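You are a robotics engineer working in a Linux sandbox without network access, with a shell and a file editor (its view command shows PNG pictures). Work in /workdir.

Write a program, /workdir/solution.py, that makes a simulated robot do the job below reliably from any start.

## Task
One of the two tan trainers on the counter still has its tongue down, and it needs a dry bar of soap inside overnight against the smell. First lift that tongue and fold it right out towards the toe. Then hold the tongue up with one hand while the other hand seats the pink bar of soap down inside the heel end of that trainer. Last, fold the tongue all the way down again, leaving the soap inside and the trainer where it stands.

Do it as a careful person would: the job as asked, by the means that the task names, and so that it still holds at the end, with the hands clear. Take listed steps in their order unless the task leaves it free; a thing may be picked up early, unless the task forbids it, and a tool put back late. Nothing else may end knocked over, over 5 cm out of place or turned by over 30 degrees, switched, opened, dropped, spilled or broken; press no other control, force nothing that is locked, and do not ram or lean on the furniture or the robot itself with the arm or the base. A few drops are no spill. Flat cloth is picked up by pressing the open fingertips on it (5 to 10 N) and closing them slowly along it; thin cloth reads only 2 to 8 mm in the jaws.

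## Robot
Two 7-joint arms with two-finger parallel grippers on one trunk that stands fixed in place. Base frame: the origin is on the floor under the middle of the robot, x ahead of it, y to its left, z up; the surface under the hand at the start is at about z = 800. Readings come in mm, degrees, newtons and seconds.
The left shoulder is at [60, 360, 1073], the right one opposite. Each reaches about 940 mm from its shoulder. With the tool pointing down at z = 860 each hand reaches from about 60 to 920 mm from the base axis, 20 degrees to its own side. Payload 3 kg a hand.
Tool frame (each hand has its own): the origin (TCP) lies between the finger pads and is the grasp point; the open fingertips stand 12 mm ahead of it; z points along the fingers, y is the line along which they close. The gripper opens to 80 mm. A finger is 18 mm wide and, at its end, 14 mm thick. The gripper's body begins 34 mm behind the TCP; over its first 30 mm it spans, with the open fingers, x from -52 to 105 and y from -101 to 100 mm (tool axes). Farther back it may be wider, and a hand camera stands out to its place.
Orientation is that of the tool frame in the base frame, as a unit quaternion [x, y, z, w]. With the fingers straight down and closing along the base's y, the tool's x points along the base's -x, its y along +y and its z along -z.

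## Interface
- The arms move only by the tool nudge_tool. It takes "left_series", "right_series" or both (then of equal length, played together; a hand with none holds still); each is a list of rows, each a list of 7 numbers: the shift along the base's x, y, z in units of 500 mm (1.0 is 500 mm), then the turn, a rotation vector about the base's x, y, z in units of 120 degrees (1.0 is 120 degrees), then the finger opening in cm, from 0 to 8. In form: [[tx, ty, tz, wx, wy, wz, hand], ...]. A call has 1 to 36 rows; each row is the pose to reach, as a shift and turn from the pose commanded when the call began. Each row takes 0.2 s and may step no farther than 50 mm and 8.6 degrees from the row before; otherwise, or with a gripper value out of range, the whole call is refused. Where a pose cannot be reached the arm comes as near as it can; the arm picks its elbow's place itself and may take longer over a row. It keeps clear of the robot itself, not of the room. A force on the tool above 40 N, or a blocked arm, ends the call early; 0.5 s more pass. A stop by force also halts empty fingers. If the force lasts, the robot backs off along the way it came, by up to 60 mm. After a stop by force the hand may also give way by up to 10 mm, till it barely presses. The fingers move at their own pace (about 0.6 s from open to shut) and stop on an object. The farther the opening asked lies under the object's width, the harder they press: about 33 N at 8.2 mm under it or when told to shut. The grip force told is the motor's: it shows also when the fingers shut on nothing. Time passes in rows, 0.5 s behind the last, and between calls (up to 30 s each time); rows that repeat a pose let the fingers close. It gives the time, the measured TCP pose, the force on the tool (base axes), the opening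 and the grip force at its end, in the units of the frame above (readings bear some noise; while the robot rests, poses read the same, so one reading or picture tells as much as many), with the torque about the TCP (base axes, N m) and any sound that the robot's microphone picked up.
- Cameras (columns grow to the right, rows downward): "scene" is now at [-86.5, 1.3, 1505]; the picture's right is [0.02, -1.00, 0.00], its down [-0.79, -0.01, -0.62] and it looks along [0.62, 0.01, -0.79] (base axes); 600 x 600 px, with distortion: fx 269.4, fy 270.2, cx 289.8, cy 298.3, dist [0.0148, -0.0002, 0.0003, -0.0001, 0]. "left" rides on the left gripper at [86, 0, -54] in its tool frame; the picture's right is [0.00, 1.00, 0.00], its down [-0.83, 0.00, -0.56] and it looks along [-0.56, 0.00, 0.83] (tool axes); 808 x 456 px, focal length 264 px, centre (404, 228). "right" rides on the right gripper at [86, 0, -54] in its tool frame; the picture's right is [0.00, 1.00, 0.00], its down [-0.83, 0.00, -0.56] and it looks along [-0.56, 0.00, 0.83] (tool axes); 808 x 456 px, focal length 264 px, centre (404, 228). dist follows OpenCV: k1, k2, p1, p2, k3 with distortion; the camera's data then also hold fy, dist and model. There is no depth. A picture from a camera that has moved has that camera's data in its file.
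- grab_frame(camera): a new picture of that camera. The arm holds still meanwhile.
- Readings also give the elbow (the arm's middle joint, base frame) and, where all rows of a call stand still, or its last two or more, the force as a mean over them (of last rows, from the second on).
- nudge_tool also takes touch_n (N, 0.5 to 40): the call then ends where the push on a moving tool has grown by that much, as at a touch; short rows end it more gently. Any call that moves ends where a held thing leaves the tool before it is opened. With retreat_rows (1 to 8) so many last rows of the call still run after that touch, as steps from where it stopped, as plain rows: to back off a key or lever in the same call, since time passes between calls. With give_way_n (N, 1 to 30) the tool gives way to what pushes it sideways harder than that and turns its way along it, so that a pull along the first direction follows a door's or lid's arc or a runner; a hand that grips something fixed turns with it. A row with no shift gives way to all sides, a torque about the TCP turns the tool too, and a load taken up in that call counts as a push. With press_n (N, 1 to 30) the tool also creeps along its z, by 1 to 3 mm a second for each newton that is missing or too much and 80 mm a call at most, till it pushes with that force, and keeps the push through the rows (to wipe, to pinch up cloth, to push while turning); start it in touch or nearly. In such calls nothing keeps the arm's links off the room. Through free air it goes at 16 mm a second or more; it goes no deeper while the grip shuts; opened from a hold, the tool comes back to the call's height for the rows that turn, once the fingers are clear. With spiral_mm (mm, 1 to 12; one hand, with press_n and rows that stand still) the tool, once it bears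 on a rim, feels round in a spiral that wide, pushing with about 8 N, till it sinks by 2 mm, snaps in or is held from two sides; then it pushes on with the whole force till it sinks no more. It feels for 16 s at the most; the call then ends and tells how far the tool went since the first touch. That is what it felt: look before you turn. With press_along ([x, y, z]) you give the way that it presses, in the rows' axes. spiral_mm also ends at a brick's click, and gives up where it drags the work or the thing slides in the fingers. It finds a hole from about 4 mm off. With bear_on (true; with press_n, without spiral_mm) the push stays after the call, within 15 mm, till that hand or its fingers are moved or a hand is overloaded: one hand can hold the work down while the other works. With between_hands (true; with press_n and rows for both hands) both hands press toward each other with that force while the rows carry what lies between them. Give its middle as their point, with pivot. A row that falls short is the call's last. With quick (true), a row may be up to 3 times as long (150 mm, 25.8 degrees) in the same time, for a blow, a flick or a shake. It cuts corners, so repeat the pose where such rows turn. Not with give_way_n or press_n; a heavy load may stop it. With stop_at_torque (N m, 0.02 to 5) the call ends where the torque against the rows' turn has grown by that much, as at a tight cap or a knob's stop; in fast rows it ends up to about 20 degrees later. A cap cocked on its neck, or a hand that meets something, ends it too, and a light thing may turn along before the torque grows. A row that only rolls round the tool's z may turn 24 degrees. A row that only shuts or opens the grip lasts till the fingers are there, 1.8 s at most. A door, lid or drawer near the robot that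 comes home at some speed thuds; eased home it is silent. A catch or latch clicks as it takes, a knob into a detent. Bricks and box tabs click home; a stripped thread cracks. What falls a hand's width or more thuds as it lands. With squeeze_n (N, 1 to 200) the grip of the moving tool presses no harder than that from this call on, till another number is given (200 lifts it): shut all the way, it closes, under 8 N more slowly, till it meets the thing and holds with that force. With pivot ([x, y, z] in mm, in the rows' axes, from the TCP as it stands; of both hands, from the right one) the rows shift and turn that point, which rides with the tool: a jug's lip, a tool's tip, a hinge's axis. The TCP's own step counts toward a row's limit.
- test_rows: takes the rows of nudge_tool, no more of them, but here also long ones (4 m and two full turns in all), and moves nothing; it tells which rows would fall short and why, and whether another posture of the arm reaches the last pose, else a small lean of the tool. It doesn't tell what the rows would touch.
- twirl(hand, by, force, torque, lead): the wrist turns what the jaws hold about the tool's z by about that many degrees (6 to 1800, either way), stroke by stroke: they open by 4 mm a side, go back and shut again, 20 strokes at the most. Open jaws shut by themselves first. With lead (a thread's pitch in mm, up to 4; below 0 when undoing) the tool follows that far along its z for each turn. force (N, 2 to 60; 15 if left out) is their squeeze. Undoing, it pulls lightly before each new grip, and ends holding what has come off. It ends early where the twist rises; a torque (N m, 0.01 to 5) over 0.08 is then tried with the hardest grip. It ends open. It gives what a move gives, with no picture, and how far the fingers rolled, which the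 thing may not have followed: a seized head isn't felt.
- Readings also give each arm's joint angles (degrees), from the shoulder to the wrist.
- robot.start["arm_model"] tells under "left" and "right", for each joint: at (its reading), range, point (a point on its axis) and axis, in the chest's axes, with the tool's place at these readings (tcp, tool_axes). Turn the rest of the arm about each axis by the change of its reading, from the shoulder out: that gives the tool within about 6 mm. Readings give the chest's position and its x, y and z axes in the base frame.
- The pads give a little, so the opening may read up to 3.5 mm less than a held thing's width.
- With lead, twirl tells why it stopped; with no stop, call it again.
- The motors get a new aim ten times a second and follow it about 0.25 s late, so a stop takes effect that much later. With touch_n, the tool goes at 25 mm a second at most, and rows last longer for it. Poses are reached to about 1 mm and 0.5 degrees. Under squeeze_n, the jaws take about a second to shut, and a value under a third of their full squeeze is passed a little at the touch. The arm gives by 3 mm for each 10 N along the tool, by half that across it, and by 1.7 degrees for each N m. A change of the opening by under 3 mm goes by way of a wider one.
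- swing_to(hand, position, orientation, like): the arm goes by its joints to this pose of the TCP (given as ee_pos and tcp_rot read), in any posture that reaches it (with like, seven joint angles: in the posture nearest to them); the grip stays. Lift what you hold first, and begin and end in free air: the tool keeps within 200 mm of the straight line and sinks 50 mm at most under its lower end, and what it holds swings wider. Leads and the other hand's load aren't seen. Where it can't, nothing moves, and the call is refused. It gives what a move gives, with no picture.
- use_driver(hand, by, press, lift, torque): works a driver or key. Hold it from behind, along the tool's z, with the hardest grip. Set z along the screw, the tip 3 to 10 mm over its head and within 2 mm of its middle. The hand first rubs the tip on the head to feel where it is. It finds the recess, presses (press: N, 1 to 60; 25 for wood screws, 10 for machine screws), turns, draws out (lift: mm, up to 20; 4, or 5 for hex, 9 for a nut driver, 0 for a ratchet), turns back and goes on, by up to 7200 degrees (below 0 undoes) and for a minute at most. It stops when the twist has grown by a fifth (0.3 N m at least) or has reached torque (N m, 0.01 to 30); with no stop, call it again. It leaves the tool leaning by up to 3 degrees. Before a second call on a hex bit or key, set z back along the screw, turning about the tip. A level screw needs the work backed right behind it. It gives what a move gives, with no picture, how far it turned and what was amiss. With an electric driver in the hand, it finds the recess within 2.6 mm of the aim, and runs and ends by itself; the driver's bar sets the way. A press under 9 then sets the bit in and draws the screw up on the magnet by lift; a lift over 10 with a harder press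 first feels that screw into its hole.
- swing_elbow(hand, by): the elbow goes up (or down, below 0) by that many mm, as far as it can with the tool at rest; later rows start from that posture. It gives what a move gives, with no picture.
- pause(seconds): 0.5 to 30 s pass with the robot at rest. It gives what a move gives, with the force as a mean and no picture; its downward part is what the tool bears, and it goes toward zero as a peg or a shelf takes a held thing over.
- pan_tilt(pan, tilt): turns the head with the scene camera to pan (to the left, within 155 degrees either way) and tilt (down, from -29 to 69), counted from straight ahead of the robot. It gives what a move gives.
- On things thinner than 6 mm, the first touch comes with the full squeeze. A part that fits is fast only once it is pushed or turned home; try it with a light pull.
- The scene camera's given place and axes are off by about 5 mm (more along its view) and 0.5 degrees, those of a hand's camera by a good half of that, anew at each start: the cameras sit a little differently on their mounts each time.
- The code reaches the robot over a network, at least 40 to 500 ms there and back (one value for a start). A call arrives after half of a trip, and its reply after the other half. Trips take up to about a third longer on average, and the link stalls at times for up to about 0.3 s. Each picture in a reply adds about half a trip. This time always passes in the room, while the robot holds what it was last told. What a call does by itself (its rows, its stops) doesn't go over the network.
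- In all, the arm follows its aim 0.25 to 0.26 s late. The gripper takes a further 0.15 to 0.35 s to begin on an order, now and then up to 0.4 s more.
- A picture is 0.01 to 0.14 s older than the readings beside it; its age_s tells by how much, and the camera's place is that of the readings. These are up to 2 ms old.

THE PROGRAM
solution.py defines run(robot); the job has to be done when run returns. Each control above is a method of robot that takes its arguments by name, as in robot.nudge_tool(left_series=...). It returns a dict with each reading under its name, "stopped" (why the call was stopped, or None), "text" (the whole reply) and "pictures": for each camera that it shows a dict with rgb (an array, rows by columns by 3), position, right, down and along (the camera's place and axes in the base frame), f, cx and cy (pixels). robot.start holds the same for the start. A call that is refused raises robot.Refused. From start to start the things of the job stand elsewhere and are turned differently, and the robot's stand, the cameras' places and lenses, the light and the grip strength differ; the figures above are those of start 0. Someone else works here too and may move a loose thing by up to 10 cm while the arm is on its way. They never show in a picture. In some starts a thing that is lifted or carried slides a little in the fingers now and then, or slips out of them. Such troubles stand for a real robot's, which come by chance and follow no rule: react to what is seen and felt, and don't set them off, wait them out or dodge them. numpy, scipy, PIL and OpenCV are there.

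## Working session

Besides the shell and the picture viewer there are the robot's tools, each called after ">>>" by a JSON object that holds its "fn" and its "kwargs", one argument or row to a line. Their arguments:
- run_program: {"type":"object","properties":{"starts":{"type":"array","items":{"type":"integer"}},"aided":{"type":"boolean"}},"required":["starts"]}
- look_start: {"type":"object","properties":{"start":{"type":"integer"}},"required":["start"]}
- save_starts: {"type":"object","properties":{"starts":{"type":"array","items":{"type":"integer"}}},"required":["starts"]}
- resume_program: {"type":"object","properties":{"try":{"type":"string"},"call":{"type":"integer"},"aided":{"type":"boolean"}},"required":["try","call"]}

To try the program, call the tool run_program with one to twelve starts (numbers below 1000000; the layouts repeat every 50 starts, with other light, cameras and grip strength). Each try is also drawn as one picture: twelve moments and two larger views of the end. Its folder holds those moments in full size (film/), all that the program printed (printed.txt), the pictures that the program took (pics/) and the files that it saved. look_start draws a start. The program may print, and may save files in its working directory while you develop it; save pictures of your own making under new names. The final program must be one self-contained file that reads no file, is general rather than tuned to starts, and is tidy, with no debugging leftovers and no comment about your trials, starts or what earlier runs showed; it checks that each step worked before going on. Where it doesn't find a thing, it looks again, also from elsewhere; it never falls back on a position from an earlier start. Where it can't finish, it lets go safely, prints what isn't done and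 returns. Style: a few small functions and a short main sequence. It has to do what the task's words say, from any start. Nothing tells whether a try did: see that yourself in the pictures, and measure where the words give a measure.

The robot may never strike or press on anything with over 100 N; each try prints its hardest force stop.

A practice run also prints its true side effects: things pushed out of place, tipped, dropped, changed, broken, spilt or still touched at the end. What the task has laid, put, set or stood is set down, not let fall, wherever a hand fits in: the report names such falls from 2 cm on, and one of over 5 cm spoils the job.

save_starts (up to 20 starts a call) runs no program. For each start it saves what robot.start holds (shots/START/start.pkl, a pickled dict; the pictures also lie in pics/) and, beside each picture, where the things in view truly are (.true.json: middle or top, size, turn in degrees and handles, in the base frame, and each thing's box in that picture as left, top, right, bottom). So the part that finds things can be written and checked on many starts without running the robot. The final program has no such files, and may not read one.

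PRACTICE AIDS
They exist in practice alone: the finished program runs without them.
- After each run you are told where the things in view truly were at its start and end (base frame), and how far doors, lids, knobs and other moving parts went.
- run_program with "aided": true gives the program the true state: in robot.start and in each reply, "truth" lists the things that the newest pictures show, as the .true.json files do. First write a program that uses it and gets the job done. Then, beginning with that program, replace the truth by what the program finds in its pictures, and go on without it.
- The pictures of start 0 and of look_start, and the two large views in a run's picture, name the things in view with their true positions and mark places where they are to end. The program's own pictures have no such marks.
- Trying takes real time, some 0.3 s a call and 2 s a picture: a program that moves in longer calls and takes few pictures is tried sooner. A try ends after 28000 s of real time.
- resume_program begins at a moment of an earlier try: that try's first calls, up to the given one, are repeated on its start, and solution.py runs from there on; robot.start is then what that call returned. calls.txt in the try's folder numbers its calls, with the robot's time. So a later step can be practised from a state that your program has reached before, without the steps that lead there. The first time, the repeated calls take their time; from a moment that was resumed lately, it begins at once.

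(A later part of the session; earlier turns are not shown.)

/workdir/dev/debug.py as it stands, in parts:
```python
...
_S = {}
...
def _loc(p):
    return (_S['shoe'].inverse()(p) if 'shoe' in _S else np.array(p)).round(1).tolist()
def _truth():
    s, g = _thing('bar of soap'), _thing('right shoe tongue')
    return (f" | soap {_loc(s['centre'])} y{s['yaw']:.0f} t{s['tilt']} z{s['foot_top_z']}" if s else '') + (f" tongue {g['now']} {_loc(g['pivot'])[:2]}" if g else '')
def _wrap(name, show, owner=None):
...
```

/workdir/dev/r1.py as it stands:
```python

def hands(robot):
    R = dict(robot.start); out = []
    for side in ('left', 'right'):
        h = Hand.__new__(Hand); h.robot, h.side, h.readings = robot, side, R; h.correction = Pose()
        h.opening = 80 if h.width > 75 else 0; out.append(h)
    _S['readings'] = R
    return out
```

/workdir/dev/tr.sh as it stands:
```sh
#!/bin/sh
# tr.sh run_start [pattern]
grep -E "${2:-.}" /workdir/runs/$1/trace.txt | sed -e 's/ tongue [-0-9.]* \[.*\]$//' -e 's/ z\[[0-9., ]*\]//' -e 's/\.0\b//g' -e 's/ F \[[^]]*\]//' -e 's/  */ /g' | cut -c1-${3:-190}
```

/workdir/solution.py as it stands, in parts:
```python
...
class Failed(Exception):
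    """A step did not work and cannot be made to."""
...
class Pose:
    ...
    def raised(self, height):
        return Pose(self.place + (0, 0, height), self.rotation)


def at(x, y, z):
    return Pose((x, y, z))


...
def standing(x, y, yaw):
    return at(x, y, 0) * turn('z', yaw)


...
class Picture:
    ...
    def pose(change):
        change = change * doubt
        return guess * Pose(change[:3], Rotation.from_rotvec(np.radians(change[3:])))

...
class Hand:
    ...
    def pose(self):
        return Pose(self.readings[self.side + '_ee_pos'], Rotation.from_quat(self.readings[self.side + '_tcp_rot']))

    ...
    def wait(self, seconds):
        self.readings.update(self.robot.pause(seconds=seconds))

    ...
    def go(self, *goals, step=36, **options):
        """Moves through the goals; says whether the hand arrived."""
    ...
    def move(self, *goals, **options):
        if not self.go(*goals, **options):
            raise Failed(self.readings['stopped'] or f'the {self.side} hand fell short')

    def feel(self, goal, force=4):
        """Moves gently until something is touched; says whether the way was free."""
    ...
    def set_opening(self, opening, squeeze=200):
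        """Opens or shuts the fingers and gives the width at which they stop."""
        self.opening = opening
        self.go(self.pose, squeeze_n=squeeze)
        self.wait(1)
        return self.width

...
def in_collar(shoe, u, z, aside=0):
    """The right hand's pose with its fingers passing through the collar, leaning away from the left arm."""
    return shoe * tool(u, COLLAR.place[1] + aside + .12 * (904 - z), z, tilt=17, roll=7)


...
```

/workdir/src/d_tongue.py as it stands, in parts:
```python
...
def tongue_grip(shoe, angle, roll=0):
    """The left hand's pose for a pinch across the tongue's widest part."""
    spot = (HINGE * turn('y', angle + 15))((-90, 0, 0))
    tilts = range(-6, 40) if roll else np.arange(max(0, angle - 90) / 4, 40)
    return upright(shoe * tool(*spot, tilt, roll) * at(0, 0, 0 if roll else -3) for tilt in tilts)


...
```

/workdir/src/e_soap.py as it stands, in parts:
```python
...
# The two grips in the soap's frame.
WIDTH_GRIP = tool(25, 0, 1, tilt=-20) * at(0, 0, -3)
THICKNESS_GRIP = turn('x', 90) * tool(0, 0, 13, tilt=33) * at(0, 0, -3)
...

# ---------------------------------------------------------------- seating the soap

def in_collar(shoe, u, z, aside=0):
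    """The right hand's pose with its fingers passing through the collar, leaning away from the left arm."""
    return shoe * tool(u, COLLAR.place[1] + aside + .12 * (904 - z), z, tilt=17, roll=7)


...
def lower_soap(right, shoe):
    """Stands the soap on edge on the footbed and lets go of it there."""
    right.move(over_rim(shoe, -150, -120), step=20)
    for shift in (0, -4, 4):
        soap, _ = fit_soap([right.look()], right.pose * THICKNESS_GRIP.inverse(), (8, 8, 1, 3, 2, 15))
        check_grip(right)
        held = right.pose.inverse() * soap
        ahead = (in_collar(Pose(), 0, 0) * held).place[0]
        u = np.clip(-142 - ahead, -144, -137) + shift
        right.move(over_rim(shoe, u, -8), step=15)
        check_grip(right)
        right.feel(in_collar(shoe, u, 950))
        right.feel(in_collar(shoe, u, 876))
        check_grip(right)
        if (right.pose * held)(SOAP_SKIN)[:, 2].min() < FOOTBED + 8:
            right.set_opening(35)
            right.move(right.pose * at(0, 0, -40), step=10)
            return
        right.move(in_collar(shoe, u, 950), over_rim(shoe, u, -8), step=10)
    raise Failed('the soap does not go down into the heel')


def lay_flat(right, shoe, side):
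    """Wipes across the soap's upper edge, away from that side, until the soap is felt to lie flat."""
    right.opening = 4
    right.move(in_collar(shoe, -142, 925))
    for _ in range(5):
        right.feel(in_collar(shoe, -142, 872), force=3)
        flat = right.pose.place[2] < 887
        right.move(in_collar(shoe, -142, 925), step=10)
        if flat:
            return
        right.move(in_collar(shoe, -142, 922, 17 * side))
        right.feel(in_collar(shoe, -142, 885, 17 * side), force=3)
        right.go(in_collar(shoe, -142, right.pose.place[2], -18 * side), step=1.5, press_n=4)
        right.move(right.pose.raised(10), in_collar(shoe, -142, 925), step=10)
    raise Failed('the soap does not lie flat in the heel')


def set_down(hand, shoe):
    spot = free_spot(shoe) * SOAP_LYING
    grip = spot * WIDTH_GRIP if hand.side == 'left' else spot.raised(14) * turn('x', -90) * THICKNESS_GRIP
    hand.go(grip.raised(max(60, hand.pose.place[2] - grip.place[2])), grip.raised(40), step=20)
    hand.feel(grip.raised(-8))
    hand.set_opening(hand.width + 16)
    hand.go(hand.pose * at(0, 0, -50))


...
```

>>> {"fn": "run_program", "kwargs": {
  "starts": [3,35,49],
  "aided": true
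}}

```text
start 3: the program crashed; ended at 387 s after 231 calls; force stops 0; side effects: shoe right was pushed out of place; picture: runs/032_start3/film.png
truly, at the start (base frame, mm): right shoe tongue middle [652.0, 64.0, 904.0], turned to -0.0 degrees (shut 0.0, open 160.0); bar of soap middle [480.0, -172.0, 815.0], turned -98.0 degrees; inside of the right trainer top [645.0, 61.0, 836.0], turned 8.0 degrees; left tan trainer middle [661.0, 192.0, 861.0], turned 10.0 degrees; tile cleaner bottle trigger middle [847.0, -306.0, 1025.0], turned to -0.0 degrees (shut 0.0, open 20.0); shoelace middle [583.0, -191.0, 802.0]; right tan trainer middle [644.0, 63.0, 861.0], turned 8.0 degrees; toothbrush middle [688.0, 338.0, 863.0], turned 51.0 degrees; left shoe tongue middle [786.0, 214.0, 892.0], turned to 159.7 degrees (shut 0.0, open 160.0); shoelace middle [582.0, -336.0, 802.0]; dial middle [720.0, -350.0, 848.0], turned to 0.0 degrees (shut 0.0, open 355.0); clear plastic box middle [697.0, 336.0, 830.0], turned -78.0 degrees; sponge middle [750.0, -265.0, 816.0]; kitchen timer middle [720.0, -350.0, 817.0], turned -100.0 degrees; clear lid middle [696.0, 341.0, 802.0], turned -78.0 degrees; bottle cap middle [904.0, 126.0, 1028.0], turned -140.0 degrees
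truly, at the end (base frame, mm): right shoe tongue middle [411.0, -134.0, 919.0], turned to 133.7 degrees (shut 0.0, open 160.0); bar of soap middle [216.0, -99.0, 851.0], turned 159.0 degrees; inside of the right trainer top [295.0, -111.0, 836.0], turned -13.0 degrees; left tan trainer middle [661.0, 192.0, 861.0], turned 10.0 degrees; left shoe tongue middle [786.0, 214.0, 892.0], turned to 159.7 degrees (shut 0.0, open 160.0); toothbrush middle [688.0, 338.0, 863.0], turned 51.0 degrees; clear plastic box middle [697.0, 336.0, 830.0], turned -78.0 degrees; clear lid middle [696.0, 341.0, 802.0], turned -78.0 degrees; bottle cap middle [904.0, 126.0, 1028.0], turned -140.0 degrees; shoe soap bottle middle [904.0, 126.0, 916.0], turned -140.0 degrees; soft white brush middle [832.0, 72.0, 818.0], turned -122.0 degrees; horsehair brush middle [914.0, 223.0, 819.0], turned -137.0 degrees; dryer door middle [596.0, -606.0, 1022.0], turned to 0.0 degrees (shut 0.0, open 115.0); big water bottle middle [992.0, 167.0, 961.0], turned -125.0 degrees; green basin middle [901.0, 374.0, 839.0], turned -90.0 degrees; bottle cap middle [992.0, 167.0, 1118.0], turned -125.0 degrees
truly, parts that move: right shoe tongue turns from 0 (shut) to 160 (open) degrees: -0 at the start, -0 to 160 on the way, 133.7 at the end; tile cleaner bottle trigger turns from 0 (shut) to 20 (open) degrees: -0 at the start, -0 to -0 on the way, -0 at the end; left shoe tongue turns from 0 (shut) to 160 (open) degrees: 159.7 at the start, 159.7 to 159.7 on the way, 159.7 at the end; dial turns from 0 (shut) to 355 (open) degrees: 0 at the start, 0 to 0 on the way, 0 at the end; dryer door turns from 0 (shut) to 115 (open) degrees: 0 at the start, 0 to 0 on the way, 0 at the end
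Starting again with the soap: stopped in row 8 (left hand): the held thing left the tool; the commanded pose is now the measured one.
Starting again with the soap: stopped in row 3 (left hand): the held thing left the tool; the commanded pose is now the measured one.
Starting again with the soap: the right hand fell short.
Starting again with the soap: the right hand fell short.
Starting again with the soap: the right hand fell short.
Traceback (most recent call last):
  File "solution.py", line 741, in run
    shoe = seat_soap(robot, left, right, shoe)
  File "solution.py", line 731, in seat_soap
    raise Failed('the soap does not get into the heel')
<run_path>.Failed: the soap does not get into the heel

start 35: the program ran to its end; ended at 395 s after 254 calls; force stops 0; side effects: none; picture: runs/032_start35/film.png
truly, at the start (base frame, mm): right shoe tongue middle [602.0, 115.0, 904.0], turned to -0.0 degrees (shut 0.0, open 160.0); bar of soap middle [558.0, -26.0, 815.0], turned 14.0 degrees; inside of the right trainer top [595.0, 111.0, 836.0], turned 8.0 degrees; tile cleaner bottle trigger middle [797.0, -256.0, 1025.0], turned to -0.0 degrees (shut 0.0, open 20.0); toothbrush middle [638.0, 388.0, 863.0], turned 51.0 degrees; left shoe tongue middle [736.0, 264.0, 892.0], turned to 159.7 degrees (shut 0.0, open 160.0); clear plastic box middle [647.0, 387.0, 830.0], turned -78.0 degrees; bottle cap middle [854.0, 176.0, 1028.0], turned -140.0 degrees; left tan trainer middle [611.0, 242.0, 861.0], turned 10.0 degrees; clear lid middle [646.0, 391.0, 802.0], turned -78.0 degrees; shoelace middle [533.0, -141.0, 802.0]; bottle cap middle [942.0, 217.0, 1118.0], turned -125.0 degrees; sponge middle [700.0, -215.0, 816.0]; dial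 middle [670.0, -300.0, 848.0], turned to 0.0 degrees (shut 0.0, open 355.0); spray head middle [769.0, 683.0, 1105.0], turned to 0.0 degrees (shut -25.0, open 30.0); right tan trainer middle [594.0, 113.0, 861.0], turned 8.0 degrees
truly, at the end (base frame, mm): right shoe tongue middle [601.0, 104.0, 904.0], turned to -0.0 degrees (shut 0.0, open 160.0); bar of soap middle [525.0, 83.0, 850.0], turned 5.0 degrees; inside of the right trainer top [595.0, 100.0, 836.0], turned 12.0 degrees; dryer door middle [546.0, -556.0, 1022.0], turned to 0.0 degrees (shut 0.0, open 115.0); shoelace middle [532.0, -285.0, 802.0]; toothbrush middle [638.0, 388.0, 863.0], turned 51.0 degrees; dial middle [670.0, -300.0, 848.0], turned to 0.0 degrees (shut 0.0, open 355.0); clear plastic box middle [647.0, 387.0, 830.0], turned -78.0 degrees; shoelace middle [533.0, -141.0, 802.0]; left tan trainer middle [611.0, 242.0, 861.0], turned 10.0 degrees; clear lid middle [646.0, 391.0, 802.0], turned -78.0 degrees; kitchen timer middle [670.0, -300.0, 817.0], turned -100.0 degrees; dryer heat knob middle [547.0, -625.0, 836.0], turned to 0.0 degrees (shut 0.0, open 90.0); tile cleaner bottle trigger middle [797.0, -256.0, 1025.0], turned to -0.0 degrees (shut 0.0, open 20.0)
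truly, parts that move: right shoe tongue turns from 0 (shut) to 160 (open) degrees: -0 at the start, -0 to 159.6 on the way, -0 at the end; tile cleaner bottle trigger turns from 0 (shut) to 20 (open) degrees: -0 at the start, -0 to -0 on the way, -0 at the end; left shoe tongue turns from 0 (shut) to 160 (open) degrees: 159.7 at the start, 159.7 to 159.7 on the way, 159.7 at the end; dial turns from 0 (shut) to 355 (open) degrees: 0 at the start, 0 to 0 on the way, 0 at the end; spray head turns from -25 (shut) to 30 (open) degrees: 0 at the start, 0 to 0 on the way, 0 at the end; dryer door turns from 0 (shut) to 115 (open) degrees: 0 at the start, 0 to 0 on the way, 0 at the end; dryer heat knob turns from 0 (shut) to 90 (open) degrees: 0 at the start, 0 to 0 on the way, 0 at the end
Starting again with the soap: the soap does not lie flat in the heel.
True

start 49: the program crashed; ended at 302 s after 186 calls; force stops 0; side effects: shoe right was pushed out of place; picture: runs/032_start49/film.png
truly, at the start (base frame, mm): right shoe tongue middle [541.0, 24.0, 904.0], turned to -0.0 degrees (shut 0.0, open 160.0); bar of soap middle [399.0, -162.0, 815.0], turned 88.0 degrees; inside of the right trainer top [534.0, 21.0, 836.0], turned 4.0 degrees; toothbrush middle [688.0, 338.0, 863.0], turned 51.0 degrees; left tan trainer middle [661.0, 192.0, 861.0], turned 10.0 degrees; left shoe tongue middle [786.0, 214.0, 892.0], turned to 159.7 degrees (shut 0.0, open 160.0); clear plastic box middle [697.0, 336.0, 830.0], turned -78.0 degrees; clear lid middle [696.0, 341.0, 802.0], turned -78.0 degrees; tile cleaner bottle trigger middle [847.0, -306.0, 1025.0], turned to -0.0 degrees (shut 0.0, open 20.0); bottle cap middle [904.0, 126.0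, 1028.0], turned -140.0 degrees; right tan trainer middle [533.0, 23.0, 861.0], turned 4.0 degrees; dryer door middle [596.0, -606.0, 1022.0], turned to 0.0 degrees (shut 0.0, open 115.0); shoelace middle [583.0, -191.0, 802.0]; shoelace middle [582.0, -336.0, 802.0]; dial middle [720.0, -350.0, 848.0], turned to 0.0 degrees (shut 0.0, open 355.0); spray head middle [819.0, 633.0, 1105.0], turned to 0.0 degrees (shut -25.0, open 30.0)
truly, at the end (base frame, mm): right shoe tongue middle [389.0, -143.0, 892.0], turned to 160.0 degrees (shut 0.0, open 160.0); bar of soap middle [283.0, -147.0, 843.0], turned -7.0 degrees; inside of the right trainer top [262.0, -135.0, 836.0], turned -5.0 degrees; dryer door middle [596.0, -606.0, 1022.0], turned to 0.0 degrees (shut 0.0, open 115.0); right tan trainer middle [261.0, -133.0, 861.0], turned -5.0 degrees; left tan trainer middle [661.0, 192.0, 861.0], turned 10.0 degrees; shoelace middle [582.0, -336.0, 802.0]; shoelace middle [583.0, -191.0, 802.0]; left shoe tongue middle [786.0, 214.0, 892.0], turned to 159.7 degrees (shut 0.0, open 160.0); dial middle [720.0, -350.0, 848.0], turned to 0.0 degrees (shut 0.0, open 355.0)
truly, parts that move: right shoe tongue turns from 0 (shut) to 160 (open) degrees: -0 at the start, -0 to 160 on the way, 160 at the end; left shoe tongue turns from 0 (shut) to 160 (open) degrees: 159.7 at the start, 159.7 to 159.7 on the way, 159.7 at the end; tile cleaner bottle trigger turns from 0 (shut) to 20 (open) degrees: -0 at the start, -0 to -0 on the way, -0 at the end; dryer door turns from 0 (shut) to 115 (open) degrees: 0 at the start, 0 to 0 on the way, 0 at the end; dial turns from 0 (shut) to 355 (open) degrees: 0 at the start, 0 to 0 on the way, 0 at the end; spray head turns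 from -25 (shut) to 30 (open) degrees: 0 at the start, 0 to 0 on the way, 0 at the end
Starting again with the soap: the soap does not lie flat in the heel.
Traceback (most recent call last):
  File "solution.py", line 741, in run
    shoe = seat_soap(robot, left, right, shoe)
  File "solution.py", line 727, in seat_soap
    shoe, _ = inspect_trainer(left, shoe)
              ~~~~~~~~~~~~~~~^^^^^^^^^^^^
  File "solution.py", line 420, in inspect_trainer
    raise Failed('the trainer cannot be made out from above')
<run_path>.Failed: the trainer cannot be made out from above
```

```bash
cd /workdir && dev/tr.sh 032_start49 '' 175 | grep -v '^left_\|^right_' | sed -n '/hand_over done/,$p' | head -50; echo; dev/tr.sh 032_start3 '' 175 | grep -v '^left_\|^right_' | sed -n '/hand_over done/,$p' | head -42
```

```text
 90 hand_over done | soap [-195.2, -190.7, 990] y34 t41
 93 fit_trainer [600.5, 26.1, 0] yaw 4.1 angle 152 | soap [-195.8, -190.5, 990] y34 t41
 96 lift_elbow left [134.5, 245.3, 1370.2] [-93, -13, 126, 114, 16, 65, 30] None
 103 feel left True at [88.1, 0.6, 909.7] off [0.4 0.7 1.5] w 79.8 | soap [-195.8, -190.5, 990] y34 t41
 108 set_opening left 0 -> 65.4
 108 hold_tongue done | soap [-195.8, -190.5, 990] y34 t41
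 109 fit_soap [-150.2, -115.1, 957.4] yaw 10 misfit 1.1 vs guess [ 2.2 1.8 -1.4] [3.2 0.2 4.8] | soap [-154.3, -115.3, 962] y12 t64
 115 feel right True at [-139.6, -8.3, 950.3] off [1.3 0.4 0.3] w 27.7 | soap [-144.4, -6.7, 937] y9 t78
 124 feel right False at [-141.3, -0.3, 888.2] off [-0.3 -0.7 12.2] w 27.7 | soap [-145.8, 1.4, 874] y9 t78
 133 lower_soap done | soap [-148.7, 2.6, 865] y1 t84
 140 feel right False at [-140.9, -3.1, 906.6] off [ 1.4 -3.9 34.6] w 3.3 | soap [-147.7, 3.6, 864] y0 t85
 149 feel right False at [-141.8, 13.5, 908.2] off [ 0.4 -2.8 23.2] w 3.3 | soap [-147.7, 3.6, 864] y0 t85
 154 go right True at [-139.8, -20.5, 901.1] goal [-142, -21.5, 908.2] rot 0.2 w 3.3 stop None | soap [-145.7, -10.6, 858] y-4 t31
 163 feel right False at [-141.6, -1.7, 894.6] off [ 0.6 -2.5 22.6] w 3.3 | soap [-144.7, -10.7, 858] y-3 t30
 179 feel right False at [-141.8, 14.8, 892.6] off [ 0.3 -1.5 7.6] w 3.7 | soap [-144.6, -9.7, 858] y-4 t29
 184 go right False at [-140.9, -16.3, 891.3] goal [-142, -19.6, 892.6] rot 0.4 w 3.7 stop stopped in row 23 (left hand): the held thing left the tool; the commanded pose is n
 194 feel right False at [-141.9, -1.9, 889.4] off [ 0.3 -2.7 17.4] w 3.4 | soap [-141.6, -24, 851] y2 t6
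 202 feel right False at [-142.2, 12.7, 918.1] off [ 0.1 -3.6 33.1] w 3.1 | soap [-141.6, -23, 850] y2 t5
 207 go right True at [-134.4, -19.6, 894.5] goal [-142, -22.7, 918.1] rot 0.1 w 3.1 stop None | soap [-141.6, -23, 850] y2 t5
 216 feel right False at [-142.1, -1.1, 890.4] off [ 0.1 -1.9 18.4] w 3.3 | soap [-141.6, -23, 850] y2 t5
 224 feel right False at [-141.7, 12.4, 918.5] off [ 0.6 -3.8 33.5] w 3.6 | soap [-141.6, -23, 850] y2 t5
 229 go right True at [-134.2, -20.6, 893.5] goal [-142, -22.7, 918.5] rot 0.3 w 3.6 stop None | soap [-141.6, -23, 850] y3 t5
 238 feel right False at [-141.9, -1.2, 890.2] off [ 0.3 -2. 18.2] w 3.5 | soap [-141.6, -23, 850] y3 t5
 246 feel right False at [-142.2, 12.4, 918.2] off [ 0.1 -3.9 33.2] w 3.5 | soap [-141.6, -23, 850] y3 t5
 251 go right True at [-134.2, -20.4, 893.4] goal [-142, -22.7, 918.2] rot 0.2 w 3.5 stop None | soap [-141.6, -23, 850] y3 t5
 lay_flat RAISED Failed the soap does not lie flat in the heel
 260 lift_elbow right [4.7, -385.1, 1394.3] [22, -25, 1, 158, 24, 24, 2] None
 263 lift_elbow right [-107.1, -375.9, 1354.7] [5, -46, -1, 150, 0, 76, 4] None
 271 feel left False at [-167.8, -191.9, 867.1] off [ 1. -0.4 56.3] w 48.7 | soap [-296.5, -182.2, 863] y10 t33
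 276 set_down done | soap [-329.2, -149.7, 843] y-7 t3
 279 lift_elbow left [196.9, 158.3, 1288.2] [-118, -34, 161, 74, 24, 88, 41] None
 285 lift_elbow left [-110.6, 454, 1338.5] [-161, 49, 157, 149, -18, 78, 7] None
 287 lift_elbow right [-107.1, -375.9, 1354.7] [5, -46, -1, 150, 0, 76, 4] None
 289 lift_elbow right [-109.5, -373.4, 1354.2] [5, -46, -1, 150, 0, 76, 4] None
 289 let_go done | soap [-329.2, -149.7, 843] y-7 t3
 293 fit_trainer None | soap [-329.2, -149.7, 843] y-7 t3
 296 fit_trainer None | soap [-329.2, -149.7, 843] y-7 t3
 298 fit_trainer None | soap [-329.2, -149.7, 843] y-7 t3
 300 fit_trainer None | soap [-329.2, -149.7, 843] y-7 t3
 302 fit_trainer None | soap [-329.2, -149.7, 843] y-7 t3

 149 hand_over done | soap [-316.5, -171.4, 988] y-146 t46
 151 fit_trainer [710, 73, 0] yaw 8 angle 152 | soap [-316, -171.6, 988] y-146 t46
 154 lift_elbow left [226, 275.5, 1342.9] [28, 20, -1, 98, 5, 69, 34] None
 161 feel left True at [86.7, -1.5, 907.2] off [-0.8 -1.6 -1. ] w 79.9 | soap [-316, -171.6, 988] y-146 t46
 164 set_opening left 0 -> 64.9
 164 hold_tongue done | soap [-316, -171.6, 988] y-146 t46
 168 fit_soap [-149.1, -117.5, 957.2] yaw 15 misfit 1.7 vs guess [ 2.4 1.2 -1.4] [ 3.9 -0.6 5.2] | soap [-151.8, -117, 961] y-165 t74
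 175 feel right True at [-140.4, -9.1, 950] off [ 1. -0.5 -0. ] w 28.4 | soap [-143.4, -7.1, 937] y-167 t85
 184 feel right False at [-141, -0.6, 890.6] off [ 0.4 -0.9 14.6] w 28.4 | soap [-144.3, 1.1, 878] y-167 t85
 188 go right False at [-143.7, -2.3, 898.1] goal [-153.2, -5, 929.4] rot 0.3 w 35.4 stop stopped in row 3 (left hand): the held thing left the tool; the commanded pose is now
 lower_soap RAISED Failed stopped in row 3 (left hand): the held thing left the tool; the commanded pose is now the measured one
 197 lift_elbow right [131.8, -342.4, 1390.3] [68, -3, -47, 134, 22, 26, -2] None
 202 lift_elbow right [-105.4, -403.3, 1353.6] [12, -46, -7, 150, -5, 76, 8] None
 207 go left False at [-291.7, -174.5, 876.1] goal [-291, -173.6, 858.8] rot 0.5 w 46.7 stop stopped in row 24 (left hand): the held thing left the tool; the commanded pose is
 211 feel left False at [-291.7, -174.9, 876.4] off [-0.5 -1.4 65.6] w 44.3 | soap [-513.2, -101.5, 851] y160 t5
 215 set_down done | soap [-513.2, -101.5, 851] y160 t5
 218 lift_elbow left [221.4, 211.6, 1315.4] [39, 28, 10, 84, 10, 83, 46] None
 223 lift_elbow left [-112.7, 399.4, 1349.1] [7, -47, -14, 150, -10, 76, -1] None
 226 lift_elbow right [-105.2, -406.8, 1347.7] [12, -46, -7, 150, -5, 76, 8] None
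 228 lift_elbow right [-107.3, -406.1, 1349.8] [12, -46, -6, 150, -5, 76, 8] None
 228 let_go done | soap [-513.2, -101.5, 851] y159 t5
 233 fit_trainer None | soap [-513.2, -101.5, 851] y159 t5
 236 fit_trainer [701.5, 205, 0] yaw 19.3 angle 42 | soap [-558.8, -126, 851] y159 t5
 239 fit_trainer [723.6, 212.2, 0] yaw 12.8 angle 42 | soap [-563.9, -190.9, 851] y159 t5
 242 fit_trainer [726.2, 208.5, 0] yaw 10.8 angle 160 | soap [-558.6, -206.7, 851] y159 t5
 246 lift_elbow left [204.9, 319, 1362.3] [15, 13, 1, 105, 4, 69, 27] None
 250 lift_elbow left [-112, 392.1, 1350.5] [4, -46, -12, 149, -9, 77, -2] None
 250 fit_soap [-531.5, -218.7, 815] yaw 145 misfit 1.4 vs guess [-2.7 -0.4 0. ] [ 0. 0. -2.4] | soap [-558.6, -206.7, 851] y159 t5
 257 fit_soap [-566.9, -204.4, 815] yaw -15 misfit 12.4 vs guess [-4.5 9.6 0. ] [ 0. 0. -0.5] | soap [-558.6, -206.7, 851] y159 t5
 260 lift_elbow left [131.5, 257.8, 1374.3] [35, 9, 30, 112, 6, 78, 28] None
 265 lift_elbow left [-110.1, 389.4, 1348.4] [4, -46, -12, 149, -9, 76, -2] None
 265 fit_soap [-530.8, -219.3, 815] yaw 151 misfit 1.2 vs guess [-3.6 -0.2 0. ] [0. 0. 0.4] | soap [-558.6, -206.7, 851] y159 t5
 269 fit_soap [-539.2, -178.7, 815] yaw -35 misfit 5.9 vs guess [4.6 0.5 0. ] [0. 0. 0.] | soap [-558.6, -206.7, 851] y159 t5
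 272 go right False at [-537.8, -223.4, 967.9] goal [-533.4, -220.8, 890] rot 11.8 w 12 stop None t: 272.2
 | soap [-558.6, -206.7, 851] y159 t5
 drag_soap RAISED Failed the right hand fell short
 pick_soap RAISED Failed the right hand fell short
 277 lift_elbow left [-110.1, 389.4, 1348.4] [4, -46, -12, 149, -9, 76, -2] None
 279 lift_elbow left [-108.4, 390.1, 1350] [4, -46, -12, 150, -9, 76, -2] None
 281 lift_elbow right [-233.7, -416.4, 1203.7] [21, -77, 41, 174, 46, 64, -18] None
 285 lift_elbow right [-109.4, -358.4, 1350.4] [0, -46, 3, 150, 2, 76, 2] None
 285 let_go done | soap [-558.6, -206.7, 851] y159 t5
```

```bash
cd /workdir
for s in 3 49 35; do grep -v '^left_\|^right_' runs/032_start$s/trace.txt | sed -n '/hand_over done/,$p' | sed -E 's/ off \[[^]]*\]//; s/ goal \[[^]]*\] rot [0-9.]*//; s/stop stopped in/ST/; s/; the commanded pose is now the measured one//; s/ z\[[0-9., ]*\]//; s/\.0\b//g; s/  */ /g' | grep 'feel\|go \|lower\|hold_t' | head -$([ $s = 3 ] && echo 6 || echo 13) | cut -c1-210; echo; done; grep -n "" runs/032_start3/calls.txt | sed -n '112,135p' | cut -c1-160
```

```text
 161 feel left True at [86.7, -1.5, 907.2] F [ 0.6 -0.2 -0.1] w 79.9 | soap [-316, -171.6, 988] y-146 t46 tongue 151.8 [-1, 0.1]
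 164 hold_tongue done | soap [-316, -171.6, 988] y-146 t46 tongue 151.8 [-1, 0.1]
 175 feel right True at [-140.4, -9.1, 950] F [ 0.3 -0.5 0.2] w 28.4 | soap [-143.4, -7.1, 937] y-167 t85 tongue 151.7 [-0, 0]
 184 feel right False at [-141, -0.6, 890.6] F [-0.9 0.2 0.7] w 28.4 | soap [-144.3, 1.1, 878] y-167 t85 tongue 151.7 [-0, 0]
 188 go right False at [-143.7, -2.3, 898.1] F [-0.5 -0.5 0.7] w 35.4 ST row 3 (left hand): the held thing left the tool | soap [-152.1, 3.2, 864] y-169 t95 tongue 150.4 [-2.7, 2.4]
 lower_soap RAISED Failed stopped in row 3 (left hand): the held thing left the tool

 103 feel left True at [88.1, 0.6, 909.7] F [-0.4 0.5 0.1] w 79.8 | soap [-195.8, -190.5, 990] y34 t41 tongue 152.4 [-0.5, -0.1]
 108 hold_tongue done | soap [-195.8, -190.5, 990] y34 t41 tongue 152.4 [-0.5, -0.1]
 115 feel right True at [-139.6, -8.3, 950.3] F [-0.2 0. 0.2] w 27.7 | soap [-144.4, -6.7, 937] y9 t78 tongue 152.4 [-0.5, -0.1]
 124 feel right False at [-141.3, -0.3, 888.2] F [ 1.1 3. -0.2] w 27.7 | soap [-145.8, 1.4, 874] y9 t78 tongue 152.4 [-0.5, -0.1]
 133 lower_soap done | soap [-148.7, 2.6, 865] y1 t84 tongue 152.9 [-1.5, -0]
 140 feel right False at [-140.9, -3.1, 906.6] F [ 0.1 -0.5 0.7] w 3.3 | soap [-147.7, 3.6, 864] y0 t85 tongue 152.1 [-1.5, 1]
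 149 feel right False at [-141.8, 13.5, 908.2] F [0.6 0.4 1.9] w 3.3 | soap [-147.7, 3.6, 864] y0 t85 tongue 152.1 [-1.5, 1]
 154 go right True at [-139.8, -20.5, 901.1] F [ 0.2 -0.9 0.2] w 3.3 stop None | soap [-145.7, -10.6, 858] y-4 t31 tongue 152.1 [-1.5, 1]
 163 feel right False at [-141.6, -1.7, 894.6] F [ 0.3 0.3 -0.1] w 3.3 | soap [-144.7, -10.7, 858] y-3 t30 tongue 152.1 [-1.5, 1]
 179 feel right False at [-141.8, 14.8, 892.6] F [ 0.3 -0.3 0. ] w 3.7 | soap [-144.6, -9.7, 858] y-4 t29 tongue 152.1 [-1.5, 1]
 184 go right False at [-140.9, -16.3, 891.3] F [-0.1 0.4 0.2] w 3.7 ST row 23 (left hand): the held thing left the tool | soap [-141.6, -24, 850] y2 t7 tongue 151.5 [-3.8, -3.8]
 194 feel right False at [-141.9, -1.9, 889.4] F [-1. -0.3 0.7] w 3.4 | soap [-141.6, -24, 851] y2 t6 tongue 151.5 [-3.8, -3.8]
 202 feel right False at [-142.2, 12.7, 918.1] F [0.1 0.4 0. ] w 3.1 | soap [-141.6, -23, 850] y2 t5 tongue 151.4 [-3.8, -3.8]

 133 feel left True at [87.8, 0.7, 913.8] F [-0.4 0. 0.3] w 80.2 | soap [-267.8, -177.8, 987] y32 t32 tongue 151.1 [-1.1, -0.6]
 137 hold_tongue done | soap [-267.8, -177.8, 987] y32 t32 tongue 151.3 [-1, 0.4]
 144 feel right True at [-141.4, -9.1, 949.9] F [ 0.3 -0.5 -0.5] w 28.3 | soap [-144.3, -7, 937] y13 t77 tongue 151.3 [-1, 0.4]
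 153 feel right False at [-141.2, -0.6, 890.8] F [0.5 0.6 1. ] w 28.2 | soap [-144.2, 1, 878] y14 t76 tongue 151.3 [-1, 0.4]
 157 lower_soap done | soap [-148, 2.6, 865] y8 t84 tongue 151.7 [-2.1, -0.4]
 165 feel right False at [-142.1, -3, 906.6] F [ 0.5 0.4 -1.2] w 4.6 | soap [-147.9, 3.5, 864] y7 t85 tongue 151 [-1, 0.4]
 173 feel right False at [-140.8, 13.3, 908.3] F [-0.3 -0.5 0.1] w 4.7 | soap [-146.9, 3.4, 864] y7 t85 tongue 151 [-1, 0.4]
 178 go right True at [-140.4, -20.6, 901.1] F [-1.1 0.6 0.7] w 4.7 stop None | soap [-145.9, -10.9, 859] y0 t34 tongue 151.1 [-1, 0.4]
 187 feel right False at [-142.2, -2, 896] F [-0.3 -0.4 0.4] w 4.8 | soap [-145.9, -10.9, 858] y0 t32 tongue 151 [-1, 0.4]
 196 feel right False at [-142.4, 14, 893.6] F [ 1.2 -1.2 -0.6] w 4.5 | soap [-145.9, -10.9, 858] y0 t32 tongue 151.1 [-1, 0.4]
 201 go right True at [-140.7, -15.5, 891.8] F [-2.8 4.4 6.9] w 3.3 stop None | soap [-145.2, -28.1, 858] y5 t30 tongue 150.9 [-2.9, -6.4]
 210 feel right False at [-141, -3.3, 892.6] F [ 0.2 -1.6 -1.2] w 4.5 | soap [-144.2, -28.3, 858] y5 t29 tongue 150.7 [-2.9, -6.4]
 217 feel right False at [-142.2, 12.6, 918.2] F [-0.1 -0.6 1.1] w 4.6 | soap [-144.2, -28.3, 858] y5 t29 tongue 150.6 [-2.9, -6.4]

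112:112 197.3 s swing_elbow
113:113 200.1 s nudge_tool
114:114 201.6 s swing_elbow
115:115 207.3 s nudge_tool
116:116 208.6 s pause
117:117 209.8 s nudge_tool
118:118 211.1 s pause
119:119 212.4 s nudge_tool
120:120 214.2 s pause
121:121 215.4 s nudge_tool
122:122 216.9 s nudge_tool
123:123 218.0 s swing_elbow
124:124 222.2 s nudge_tool
125:125 223.4 s swing_elbow
126:126 225.2 s nudge_tool
127:127 226.3 s swing_elbow
128:128 227.3 s nudge_tool
129:129 228.5 s swing_elbow
130:130 232.6 s nudge_tool
131:131 232.8 s grab_frame
132:132 236.0 s nudge_tool
133:133 236.3 s grab_frame
134:134 239.2 s nudge_tool
135:135 239.4 s grab_frame
```

```bash
cd /workdir && awk '$2>148 && $2<162' runs/032_start35/calls.txt; awk '$2>120 && $2<136' runs/032_start49/calls.txt; cat > dev/r2.py <<'E'

def tr(tag):
    h=_S['right']; print(tag, _loc(h.pose.place), 'F', h.force, 'w', h.width, _S['left'].width, _truth())
def run(robot):
    left,right=hands(robot); _S['left'],_S['right']=left,right
    shoe=_S['shoe']=standing(*SHOE); side=1
    right.wait(.5); tr('start')
    right.set_opening(33); tr('open')
    right.move(in_collar(shoe,-141,925),step=10); tr('up')
    right.opening=4; right.move(in_collar(shoe,-142,925))
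    right.move(in_collar(shoe,-142,922,15*side))
    right.feel(in_collar(shoe,-142,885,15*side),force=3); tr('edge')
    z=right.pose.place[2]
    for v in (5,-5,-13):
        right.go(in_collar(shoe,-142,right.pose.place[2],v*side),step=1.5,press_n=4); tr(f'wipe {v}')
    for v in (-8,-3,2):
        right.go(in_collar(shoe,-142,right.pose.place[2],v*side),step=.7,press_n=6); tr(f'back {v}')
    right.move(in_collar(shoe,-142,925),step=10); tr('up')
    right.feel(in_collar(shoe,-142,872),force=3); tr('centre')
SHOE=(660.5,123,8.3)
E
grep fit_trainer runs/032_start35/trace.txt | cut -c1-70; cat src/*.py dev/debug.py dev/r1.py dev/r2.py > solution.py
```

```text
97 149.7 s nudge_tool
98 150.8 s pause
99 151.8 s nudge_tool
100 153.0 s pause
101 154.2 s nudge_tool
102 155.8 s pause
103 157.2 s nudge_tool
104 158.5 s nudge_tool
105 159.7 s pause
106 161.6 s nudge_tool
72 120.5 s nudge_tool
73 121.6 s pause
74 122.8 s nudge_tool
75 123.9 s pause
76 129.5 s nudge_tool
77 131.2 s pause
78 132.8 s nudge_tool
79 134.1 s nudge_tool
80 135.2 s pause
   16 fit_trainer [661.0, 123.2, 0.0] yaw 8.4 angle -1 | soap [-123.6,
   44 fit_trainer [662.0, 124.5, 0.0] yaw 7.9 angle 151 | soap [-123.7
  125 fit_trainer [662.0, 124.7, 0.0] yaw 7.9 angle 151 | soap [-267.8
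  293 fit_trainer [660.6, 119.0, 0.0] yaw 12.8 angle 150 | soap [-143.
  296 fit_trainer [660.9, 118.7, 0.0] yaw 12.9 angle 150 | soap [-143.
  347 fit_trainer [661.1, 118.8, 0.0] yaw 12.9 angle 151 | soap [-139.
  349 fit_trainer [660.9, 118.8, 0.0] yaw 12.8 angle 151 | soap [-139.
  376 fit_trainer [659.8, 117.1, 0.0] yaw 12.5 angle 1 | soap [-139.0,
  388 fit_trainer [659.2, 117.4, 0.0] yaw 12.5 angle -1 | soap [-138.5
```

```bash
cd /workdir && sed -i 's/^SHOE=.*/SHOE=(662,124.7,7.9)/' dev/r2.py && cat src/*.py dev/debug.py dev/r1.py dev/r2.py > solution.py
```

```text
(no output)
```

>>> {"fn": "resume_program", "kwargs": {
  "try": "032_start35",
  "call": 100,
  "aided": true
}}

```text
start 35: the program ran to its end; ended at 192 s after 23 calls; force stops 0; side effects: shoe right tongue is still touched; soap bar is still touched; picture: runs/033_start35/film.png
truly, at the start (base frame, mm): right shoe tongue middle [602.0, 115.0, 904.0], turned to -0.0 degrees (shut 0.0, open 160.0); bar of soap middle [558.0, -26.0, 815.0], turned 14.0 degrees; inside of the right trainer top [595.0, 111.0, 836.0], turned 8.0 degrees; tile cleaner bottle trigger middle [797.0, -256.0, 1025.0], turned to -0.0 degrees (shut 0.0, open 20.0); toothbrush middle [638.0, 388.0, 863.0], turned 51.0 degrees; left shoe tongue middle [736.0, 264.0, 892.0], turned to 159.7 degrees (shut 0.0, open 160.0); clear plastic box middle [647.0, 387.0, 830.0], turned -78.0 degrees; bottle cap middle [854.0, 176.0, 1028.0], turned -140.0 degrees; left tan trainer middle [611.0, 242.0, 861.0], turned 10.0 degrees; clear lid middle [646.0, 391.0, 802.0], turned -78.0 degrees; shoelace middle [533.0, -141.0, 802.0]; bottle cap middle [942.0, 217.0, 1118.0], turned -125.0 degrees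; sponge middle [700.0, -215.0, 816.0]; dial middle [670.0, -300.0, 848.0], turned to 0.0 degrees (shut 0.0, open 355.0); spray head middle [769.0, 683.0, 1105.0], turned to 0.0 degrees (shut -25.0, open 30.0); right tan trainer middle [594.0, 113.0, 861.0], turned 8.0 degrees
truly, at the end (base frame, mm): right shoe tongue middle [720.0, 133.0, 901.0], turned to 151.5 degrees (shut 0.0, open 160.0); bar of soap middle [537.0, 99.0, 849.0], turned 5.0 degrees; inside of the right trainer top [596.0, 113.0, 836.0], turned 8.0 degrees; right tan trainer middle [595.0, 115.0, 861.0], turned 8.0 degrees; soft white brush middle [782.0, 122.0, 818.0], turned -122.0 degrees; shoe soap bottle middle [854.0, 176.0, 916.0], turned -140.0 degrees; left shoe tongue middle [736.0, 264.0, 892.0], turned to 159.7 degrees (shut 0.0, open 160.0); bottle cap middle [854.0, 176.0, 1028.0], turned -140.0 degrees; left tan trainer middle [611.0, 242.0, 861.0], turned 10.0 degrees; horsehair brush middle [864.0, 273.0, 819.0], turned -137.0 degrees; big water bottle middle [942.0, 217.0, 961.0], turned -125.0 degrees; yellow-green cloth middle [782.0, -58.0, 806.0]; toothbrush middle [894.0, -45.0, 810.0], turned 91.0 degrees; shoelace middle [533.0, -141.0, 802.0]; stiff black brush middle [940.0, -25.0, 821.0], turned -87.0 degrees; white brush tray middle [918.0, -45.0, 823.0], turned 0.0 degrees
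truly, parts that move: right shoe tongue turns from 0 (shut) to 160 (open) degrees: -0 at the start, -0 to 159.9 on the way, 151.5 at the end; tile cleaner bottle trigger turns from 0 (shut) to 20 (open) degrees: -0 at the start, -0 to -0 on the way, -0 at the end; left shoe tongue turns from 0 (shut) to 160 (open) degrees: 159.7 at the start, 159.7 to 159.7 on the way, 159.7 at the end; dial turns from 0 (shut) to 355 (open) degrees: 0 at the start, 0 to 0 on the way, 0 at the end; spray head turns from -25 (shut) to 30 (open) degrees: 0 at the start, 0 to 0 on the way, 0 at the end; dryer door turns from 0 (shut) to 115 (open) degrees: 0 at the start, 0 to 0 on the way, 0 at the end
start [-141.4, -0.4, 890.9] F [-0.2  1.2  1.2] w 28.2 65.2  | soap [-138.1, 1.3, 879.0] y11 t80 z[838.0, 920.0] tongue 151.7 [-0.9, 0.4]
open [-141.7, -0.6, 891.5] F [ 0.2 -0.5  2.9] w 33.1 65.0  | soap [-137.9, 3.3, 865.0] y8 t86 z[832.0, 897.0] tongue 151.9 [-2.1, -0.4]
up [-140.9, -5.5, 923.4] F [ 0.4 -0.1  0.6] w 32.7 65.4  | soap [-137.0, 2.2, 864.0] y8 t84 z[829.0, 898.0] tongue 151.8 [-2.1, -0.4]
edge [-141.7, 11.2, 908.1] F [-0.4 -0.1 -0.1] w 3.5 65.4  | soap [-136.9, 3.1, 863.0] y8 t85 z[829.0, 897.0] tongue 151.5 [-0.9, 0.4]
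wipe 5 [-141.9, 2.2, 907.1] F [-0.4  0.   3.3] w 3.3 65.4  | soap [-136.4, -1.0, 863.0] y8 t76 z[828.0, 899.0] tongue 151.5 [-0.9, 0.4]
wipe -5 [-141.6, -8.7, 907.1] F [-0.8 -0.4  4.4] w 3.4 65.4  | soap [-136.1, -6.0, 863.0] y8 t65 z[828.0, 899.0] tongue 151.5 [-0.9, 0.4]
wipe -13 [-141.5, -15.7, 905.9] F [ 0.1 -1.   3. ] w 3.5 65.4  | soap [-135.7, -10.1, 863.0] y8 t58 z[827.0, 899.0] tongue 151.5 [-0.9, 0.4]
back -8 [-140.8, -12.4, 905.3] F [-0.2 -1.6  5.2] w 3.5 65.4  | soap [-134.3, -7.3, 863.0] y8 t59 z[828.0, 898.0] tongue 151.5 [-0.9, 0.4]
back -3 [-142.1, -6.1, 906.1] F [ 0.1 -0.9  6.6] w 3.5 65.4  | soap [-134.9, -4.2, 863.0] y8 t65 z[830.0, 897.0] tongue 151.5 [-0.9, 0.4]
back 2 [-142.2, -0.5, 906.4] F [ 0.5 -1.1  6.1] w 2.9 65.4  | soap [-135.4, -1.1, 864.0] y8 t71 z[830.0, 897.0] tongue 151.5 [-0.9, 0.4]
up [-143.4, -5.6, 922.9] F [ 0.   0.  -0.5] w 3.1 65.4  | soap [-132.0, -12.7, 857.0] y6 t30 z[826.0, 888.0] tongue 151.5 [-0.9, 0.4]
centre [-141.3, -1.2, 881.7] F [ 0.  -0.9  2. ] w 3.1 65.4  | soap [-127.3, -8.3, 849.0] y5 t5 z[830.0, 868.0] tongue 151.5 [-0.9, 0.4]
```

```bash
cd /workdir && python - <<'E'
def sub(f,a,b):
    s=open(f).read(); assert s.count(a)==1,(f,a,s.count(a)); open(f,'w').write(s.replace(a,b))
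s=open('src/e_soap.py').read()
a=s.index('def lay_flat'); b=s.index('def set_down')
s=s[:a]+'''def touch_soap(right, shoe, u, aside):
    """Sets the fingertips down inside the collar; gives the height at which the hand stops."""
    right.opening = 4
    right.move(in_collar(shoe, u, 922, aside), step=10)
    right.feel(in_collar(shoe, u, 872, aside), force=3)
    return right.pose.place[2]


def stroke_soap(right, shoe, start, end, force):
    """Slides the fingertips over the soap from one (u, aside) to another, pressing on it."""
    height = touch_soap(right, shoe, *start)
    right.go(in_collar(shoe, end[0], height, end[1]), step=1.2, press_n=force)
    right.move(right.pose.raised(12), step=10)


def lay_flat(right, shoe, side):
    """Tips the soap off its edge, away from that side, and draws it down off the wall it then leans on."""
    for towards in (side, side, -side, side):
        height = touch_soap(right, shoe, -142, 0)
        if height < LYING_FLAT:
            return
        if height > ON_EDGE:
            stroke_soap(right, shoe, (-142, 15 * side), (-142, -17 * side), force=4)
        stroke_soap(right, shoe, (-138, -7 * towards), (-146, 2 * towards), force=6)
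    raise Failed('the soap does not lie flat in the heel')


'''+s[b:]
open('src/e_soap.py','w').write(s)
sub('src/e_soap.py','''# ---------------------------------------------------------------- seating the soap
''','''# ---------------------------------------------------------------- seating the soap

# Heights of the hand when its fingertips rest on the soap in the heel.
LYING_FLAT, ON_EDGE = 887, 901

''')
sub('src/e_soap.py','''            right.set_opening(35)
            right.move(right.pose * at(0, 0, -40), step=10)
''','''            right.set_opening(33)
            right.move(in_collar(shoe, u, 925), step=10)
''')
sub('src/d_tongue.py',"at(0, 0, 0 if roll else -3)","at(0, 0, -3)")
E
cat > dev/r2.py <<'E'

def tr(tag):
    h=_S['right']; print(tag, _loc(h.pose.place), 'F', h.force, 'w', _S['left'].width, _truth())
_wrap('touch_soap', lambda r,*a: tr('touch')); _wrap('stroke_soap', lambda r,*a,**k: tr('stroked'))
def run(robot):
    left,right=hands(robot); _S['left'],_S['right']=left,right
    shoe=_S['shoe']=standing(*SHOE)
    right.wait(.5); tr('start')
    right.set_opening(33); tr('open')
    right.move(in_collar(shoe,-141,925),step=10); tr('up')
    lay_flat(right,shoe,SIDE)
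SHOE=(662,124.7,7.9)
SIDE=-1
E
cat src/*.py dev/debug.py dev/r1.py dev/r2.py > solution.py
```

```text
(no output)
```

>>> {"fn": "resume_program", "kwargs": {
  "try": "032_start35",
  "call": 100,
  "aided": true
}}

```text
start 35: the program ran to its end; ended at 206 s after 32 calls; force stops 0; side effects: soap bar tipped; shoe right tongue is still touched; soap bar is still touched; picture: runs/034_start35/film.png
truly, at the start (base frame, mm): right shoe tongue middle [602.0, 115.0, 904.0], turned to -0.0 degrees (shut 0.0, open 160.0); bar of soap middle [558.0, -26.0, 815.0], turned 14.0 degrees; inside of the right trainer top [595.0, 111.0, 836.0], turned 8.0 degrees; tile cleaner bottle trigger middle [797.0, -256.0, 1025.0], turned to -0.0 degrees (shut 0.0, open 20.0); toothbrush middle [638.0, 388.0, 863.0], turned 51.0 degrees; left shoe tongue middle [736.0, 264.0, 892.0], turned to 159.7 degrees (shut 0.0, open 160.0); clear plastic box middle [647.0, 387.0, 830.0], turned -78.0 degrees; bottle cap middle [854.0, 176.0, 1028.0], turned -140.0 degrees; left tan trainer middle [611.0, 242.0, 861.0], turned 10.0 degrees; clear lid middle [646.0, 391.0, 802.0], turned -78.0 degrees; shoelace middle [533.0, -141.0, 802.0]; bottle cap middle [942.0, 217.0, 1118.0], turned -125.0 degrees; sponge middle [700.0, -215.0, 816.0]; dial middle [670.0, -300.0, 848.0], turned to 0.0 degrees (shut 0.0, open 355.0); spray head middle [769.0, 683.0, 1105.0], turned to 0.0 degrees (shut -25.0, open 30.0); right tan trainer middle [594.0, 113.0, 861.0], turned 8.0 degrees
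truly, at the end (base frame, mm): right shoe tongue middle [720.0, 133.0, 901.0], turned to 151.5 degrees (shut 0.0, open 160.0); right tan trainer middle [594.0, 115.0, 861.0], turned 8.0 degrees; shoe soap bottle middle [854.0, 176.0, 916.0], turned -140.0 degrees; left shoe tongue middle [736.0, 264.0, 892.0], turned to 159.7 degrees (shut 0.0, open 160.0); left tan trainer middle [611.0, 242.0, 861.0], turned 10.0 degrees; horsehair brush middle [864.0, 273.0, 819.0], turned -137.0 degrees; big water bottle middle [942.0, 217.0, 961.0], turned -125.0 degrees; yellow-green cloth middle [782.0, -58.0, 806.0]; shoelace middle [533.0, -141.0, 802.0]; stiff black brush middle [940.0, -25.0, 821.0], turned -87.0 degrees; white brush tray middle [918.0, -45.0, 823.0], turned 0.0 degrees; toothbrush middle [638.0, 388.0, 863.0], turned 51.0 degrees; clear plastic box middle [647.0, 387.0, 830.0], turned -78.0 degrees; clear lid middle [646.0, 391.0, 802.0], turned -78.0 degrees; bottle cap middle [942.0, 217.0, 1118.0], turned -125.0 degrees; green basin middle [851.0, 425.0, 839.0], turned -90.0 degrees
truly, parts that move: right shoe tongue turns from 0 (shut) to 160 (open) degrees: -0 at the start, -0 to 151.9 on the way, 151.5 at the end; tile cleaner bottle trigger turns from 0 (shut) to 20 (open) degrees: -0 at the start, -0 to -0 on the way, -0 at the end; left shoe tongue turns from 0 (shut) to 160 (open) degrees: 159.7 at the start, 159.7 to 159.7 on the way, 159.7 at the end; dial turns from 0 (shut) to 355 (open) degrees: 0 at the start, 0 to 0 on the way, 0 at the end; spray head turns from -25 (shut) to 30 (open) degrees: 0 at the start, 0 to 0 on the way, 0 at the end
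start [-141.4, -0.4, 890.9] F [-0.2  1.2  1.2] w 65.2  tongue 151.7 [-0.9, 0.4]
open [-141.8, -0.4, 891.3] F [2.1 2.1 1. ] w 64.9  tongue 151.9 [-2.1, -0.4]
up [-140.4, -5.9, 923.8] F [ 0.8 -0.1  0.6] w 64.9  tongue 151.8 [-2.1, -0.4]
touch [-142.5, -3.4, 906.5] F [-0.4 -0.4  0. ] w 64.9  tongue 151.4 [-0.9, 0.4]
touch [-141.5, -17.6, 904.6] F [-0.1 -1.3  1.6] w 64.9  tongue 151.4 [-0.9, 0.4]
stroked [-139.6, 14.9, 905.6] F [ 0.1 -0.1 -0.4] w 64.9  tongue 151.5 [-1.9, 0.6]
touch [-137.7, 6.8, 880.5] F [-0.2 -0.2  0.3] w 64.9  tongue 151.5 [-1.9, 0.6]
stroked [-143.6, -1.0, 886.5] F [ 0.   0.2 -0.4] w 64.9  tongue 151.5 [-1.9, 0.6]
touch [-141.9, 0.7, 880.0] F [ 0.6 -0.5  0.9] w 64.9  tongue 151.5 [-1.9, 0.6]
```

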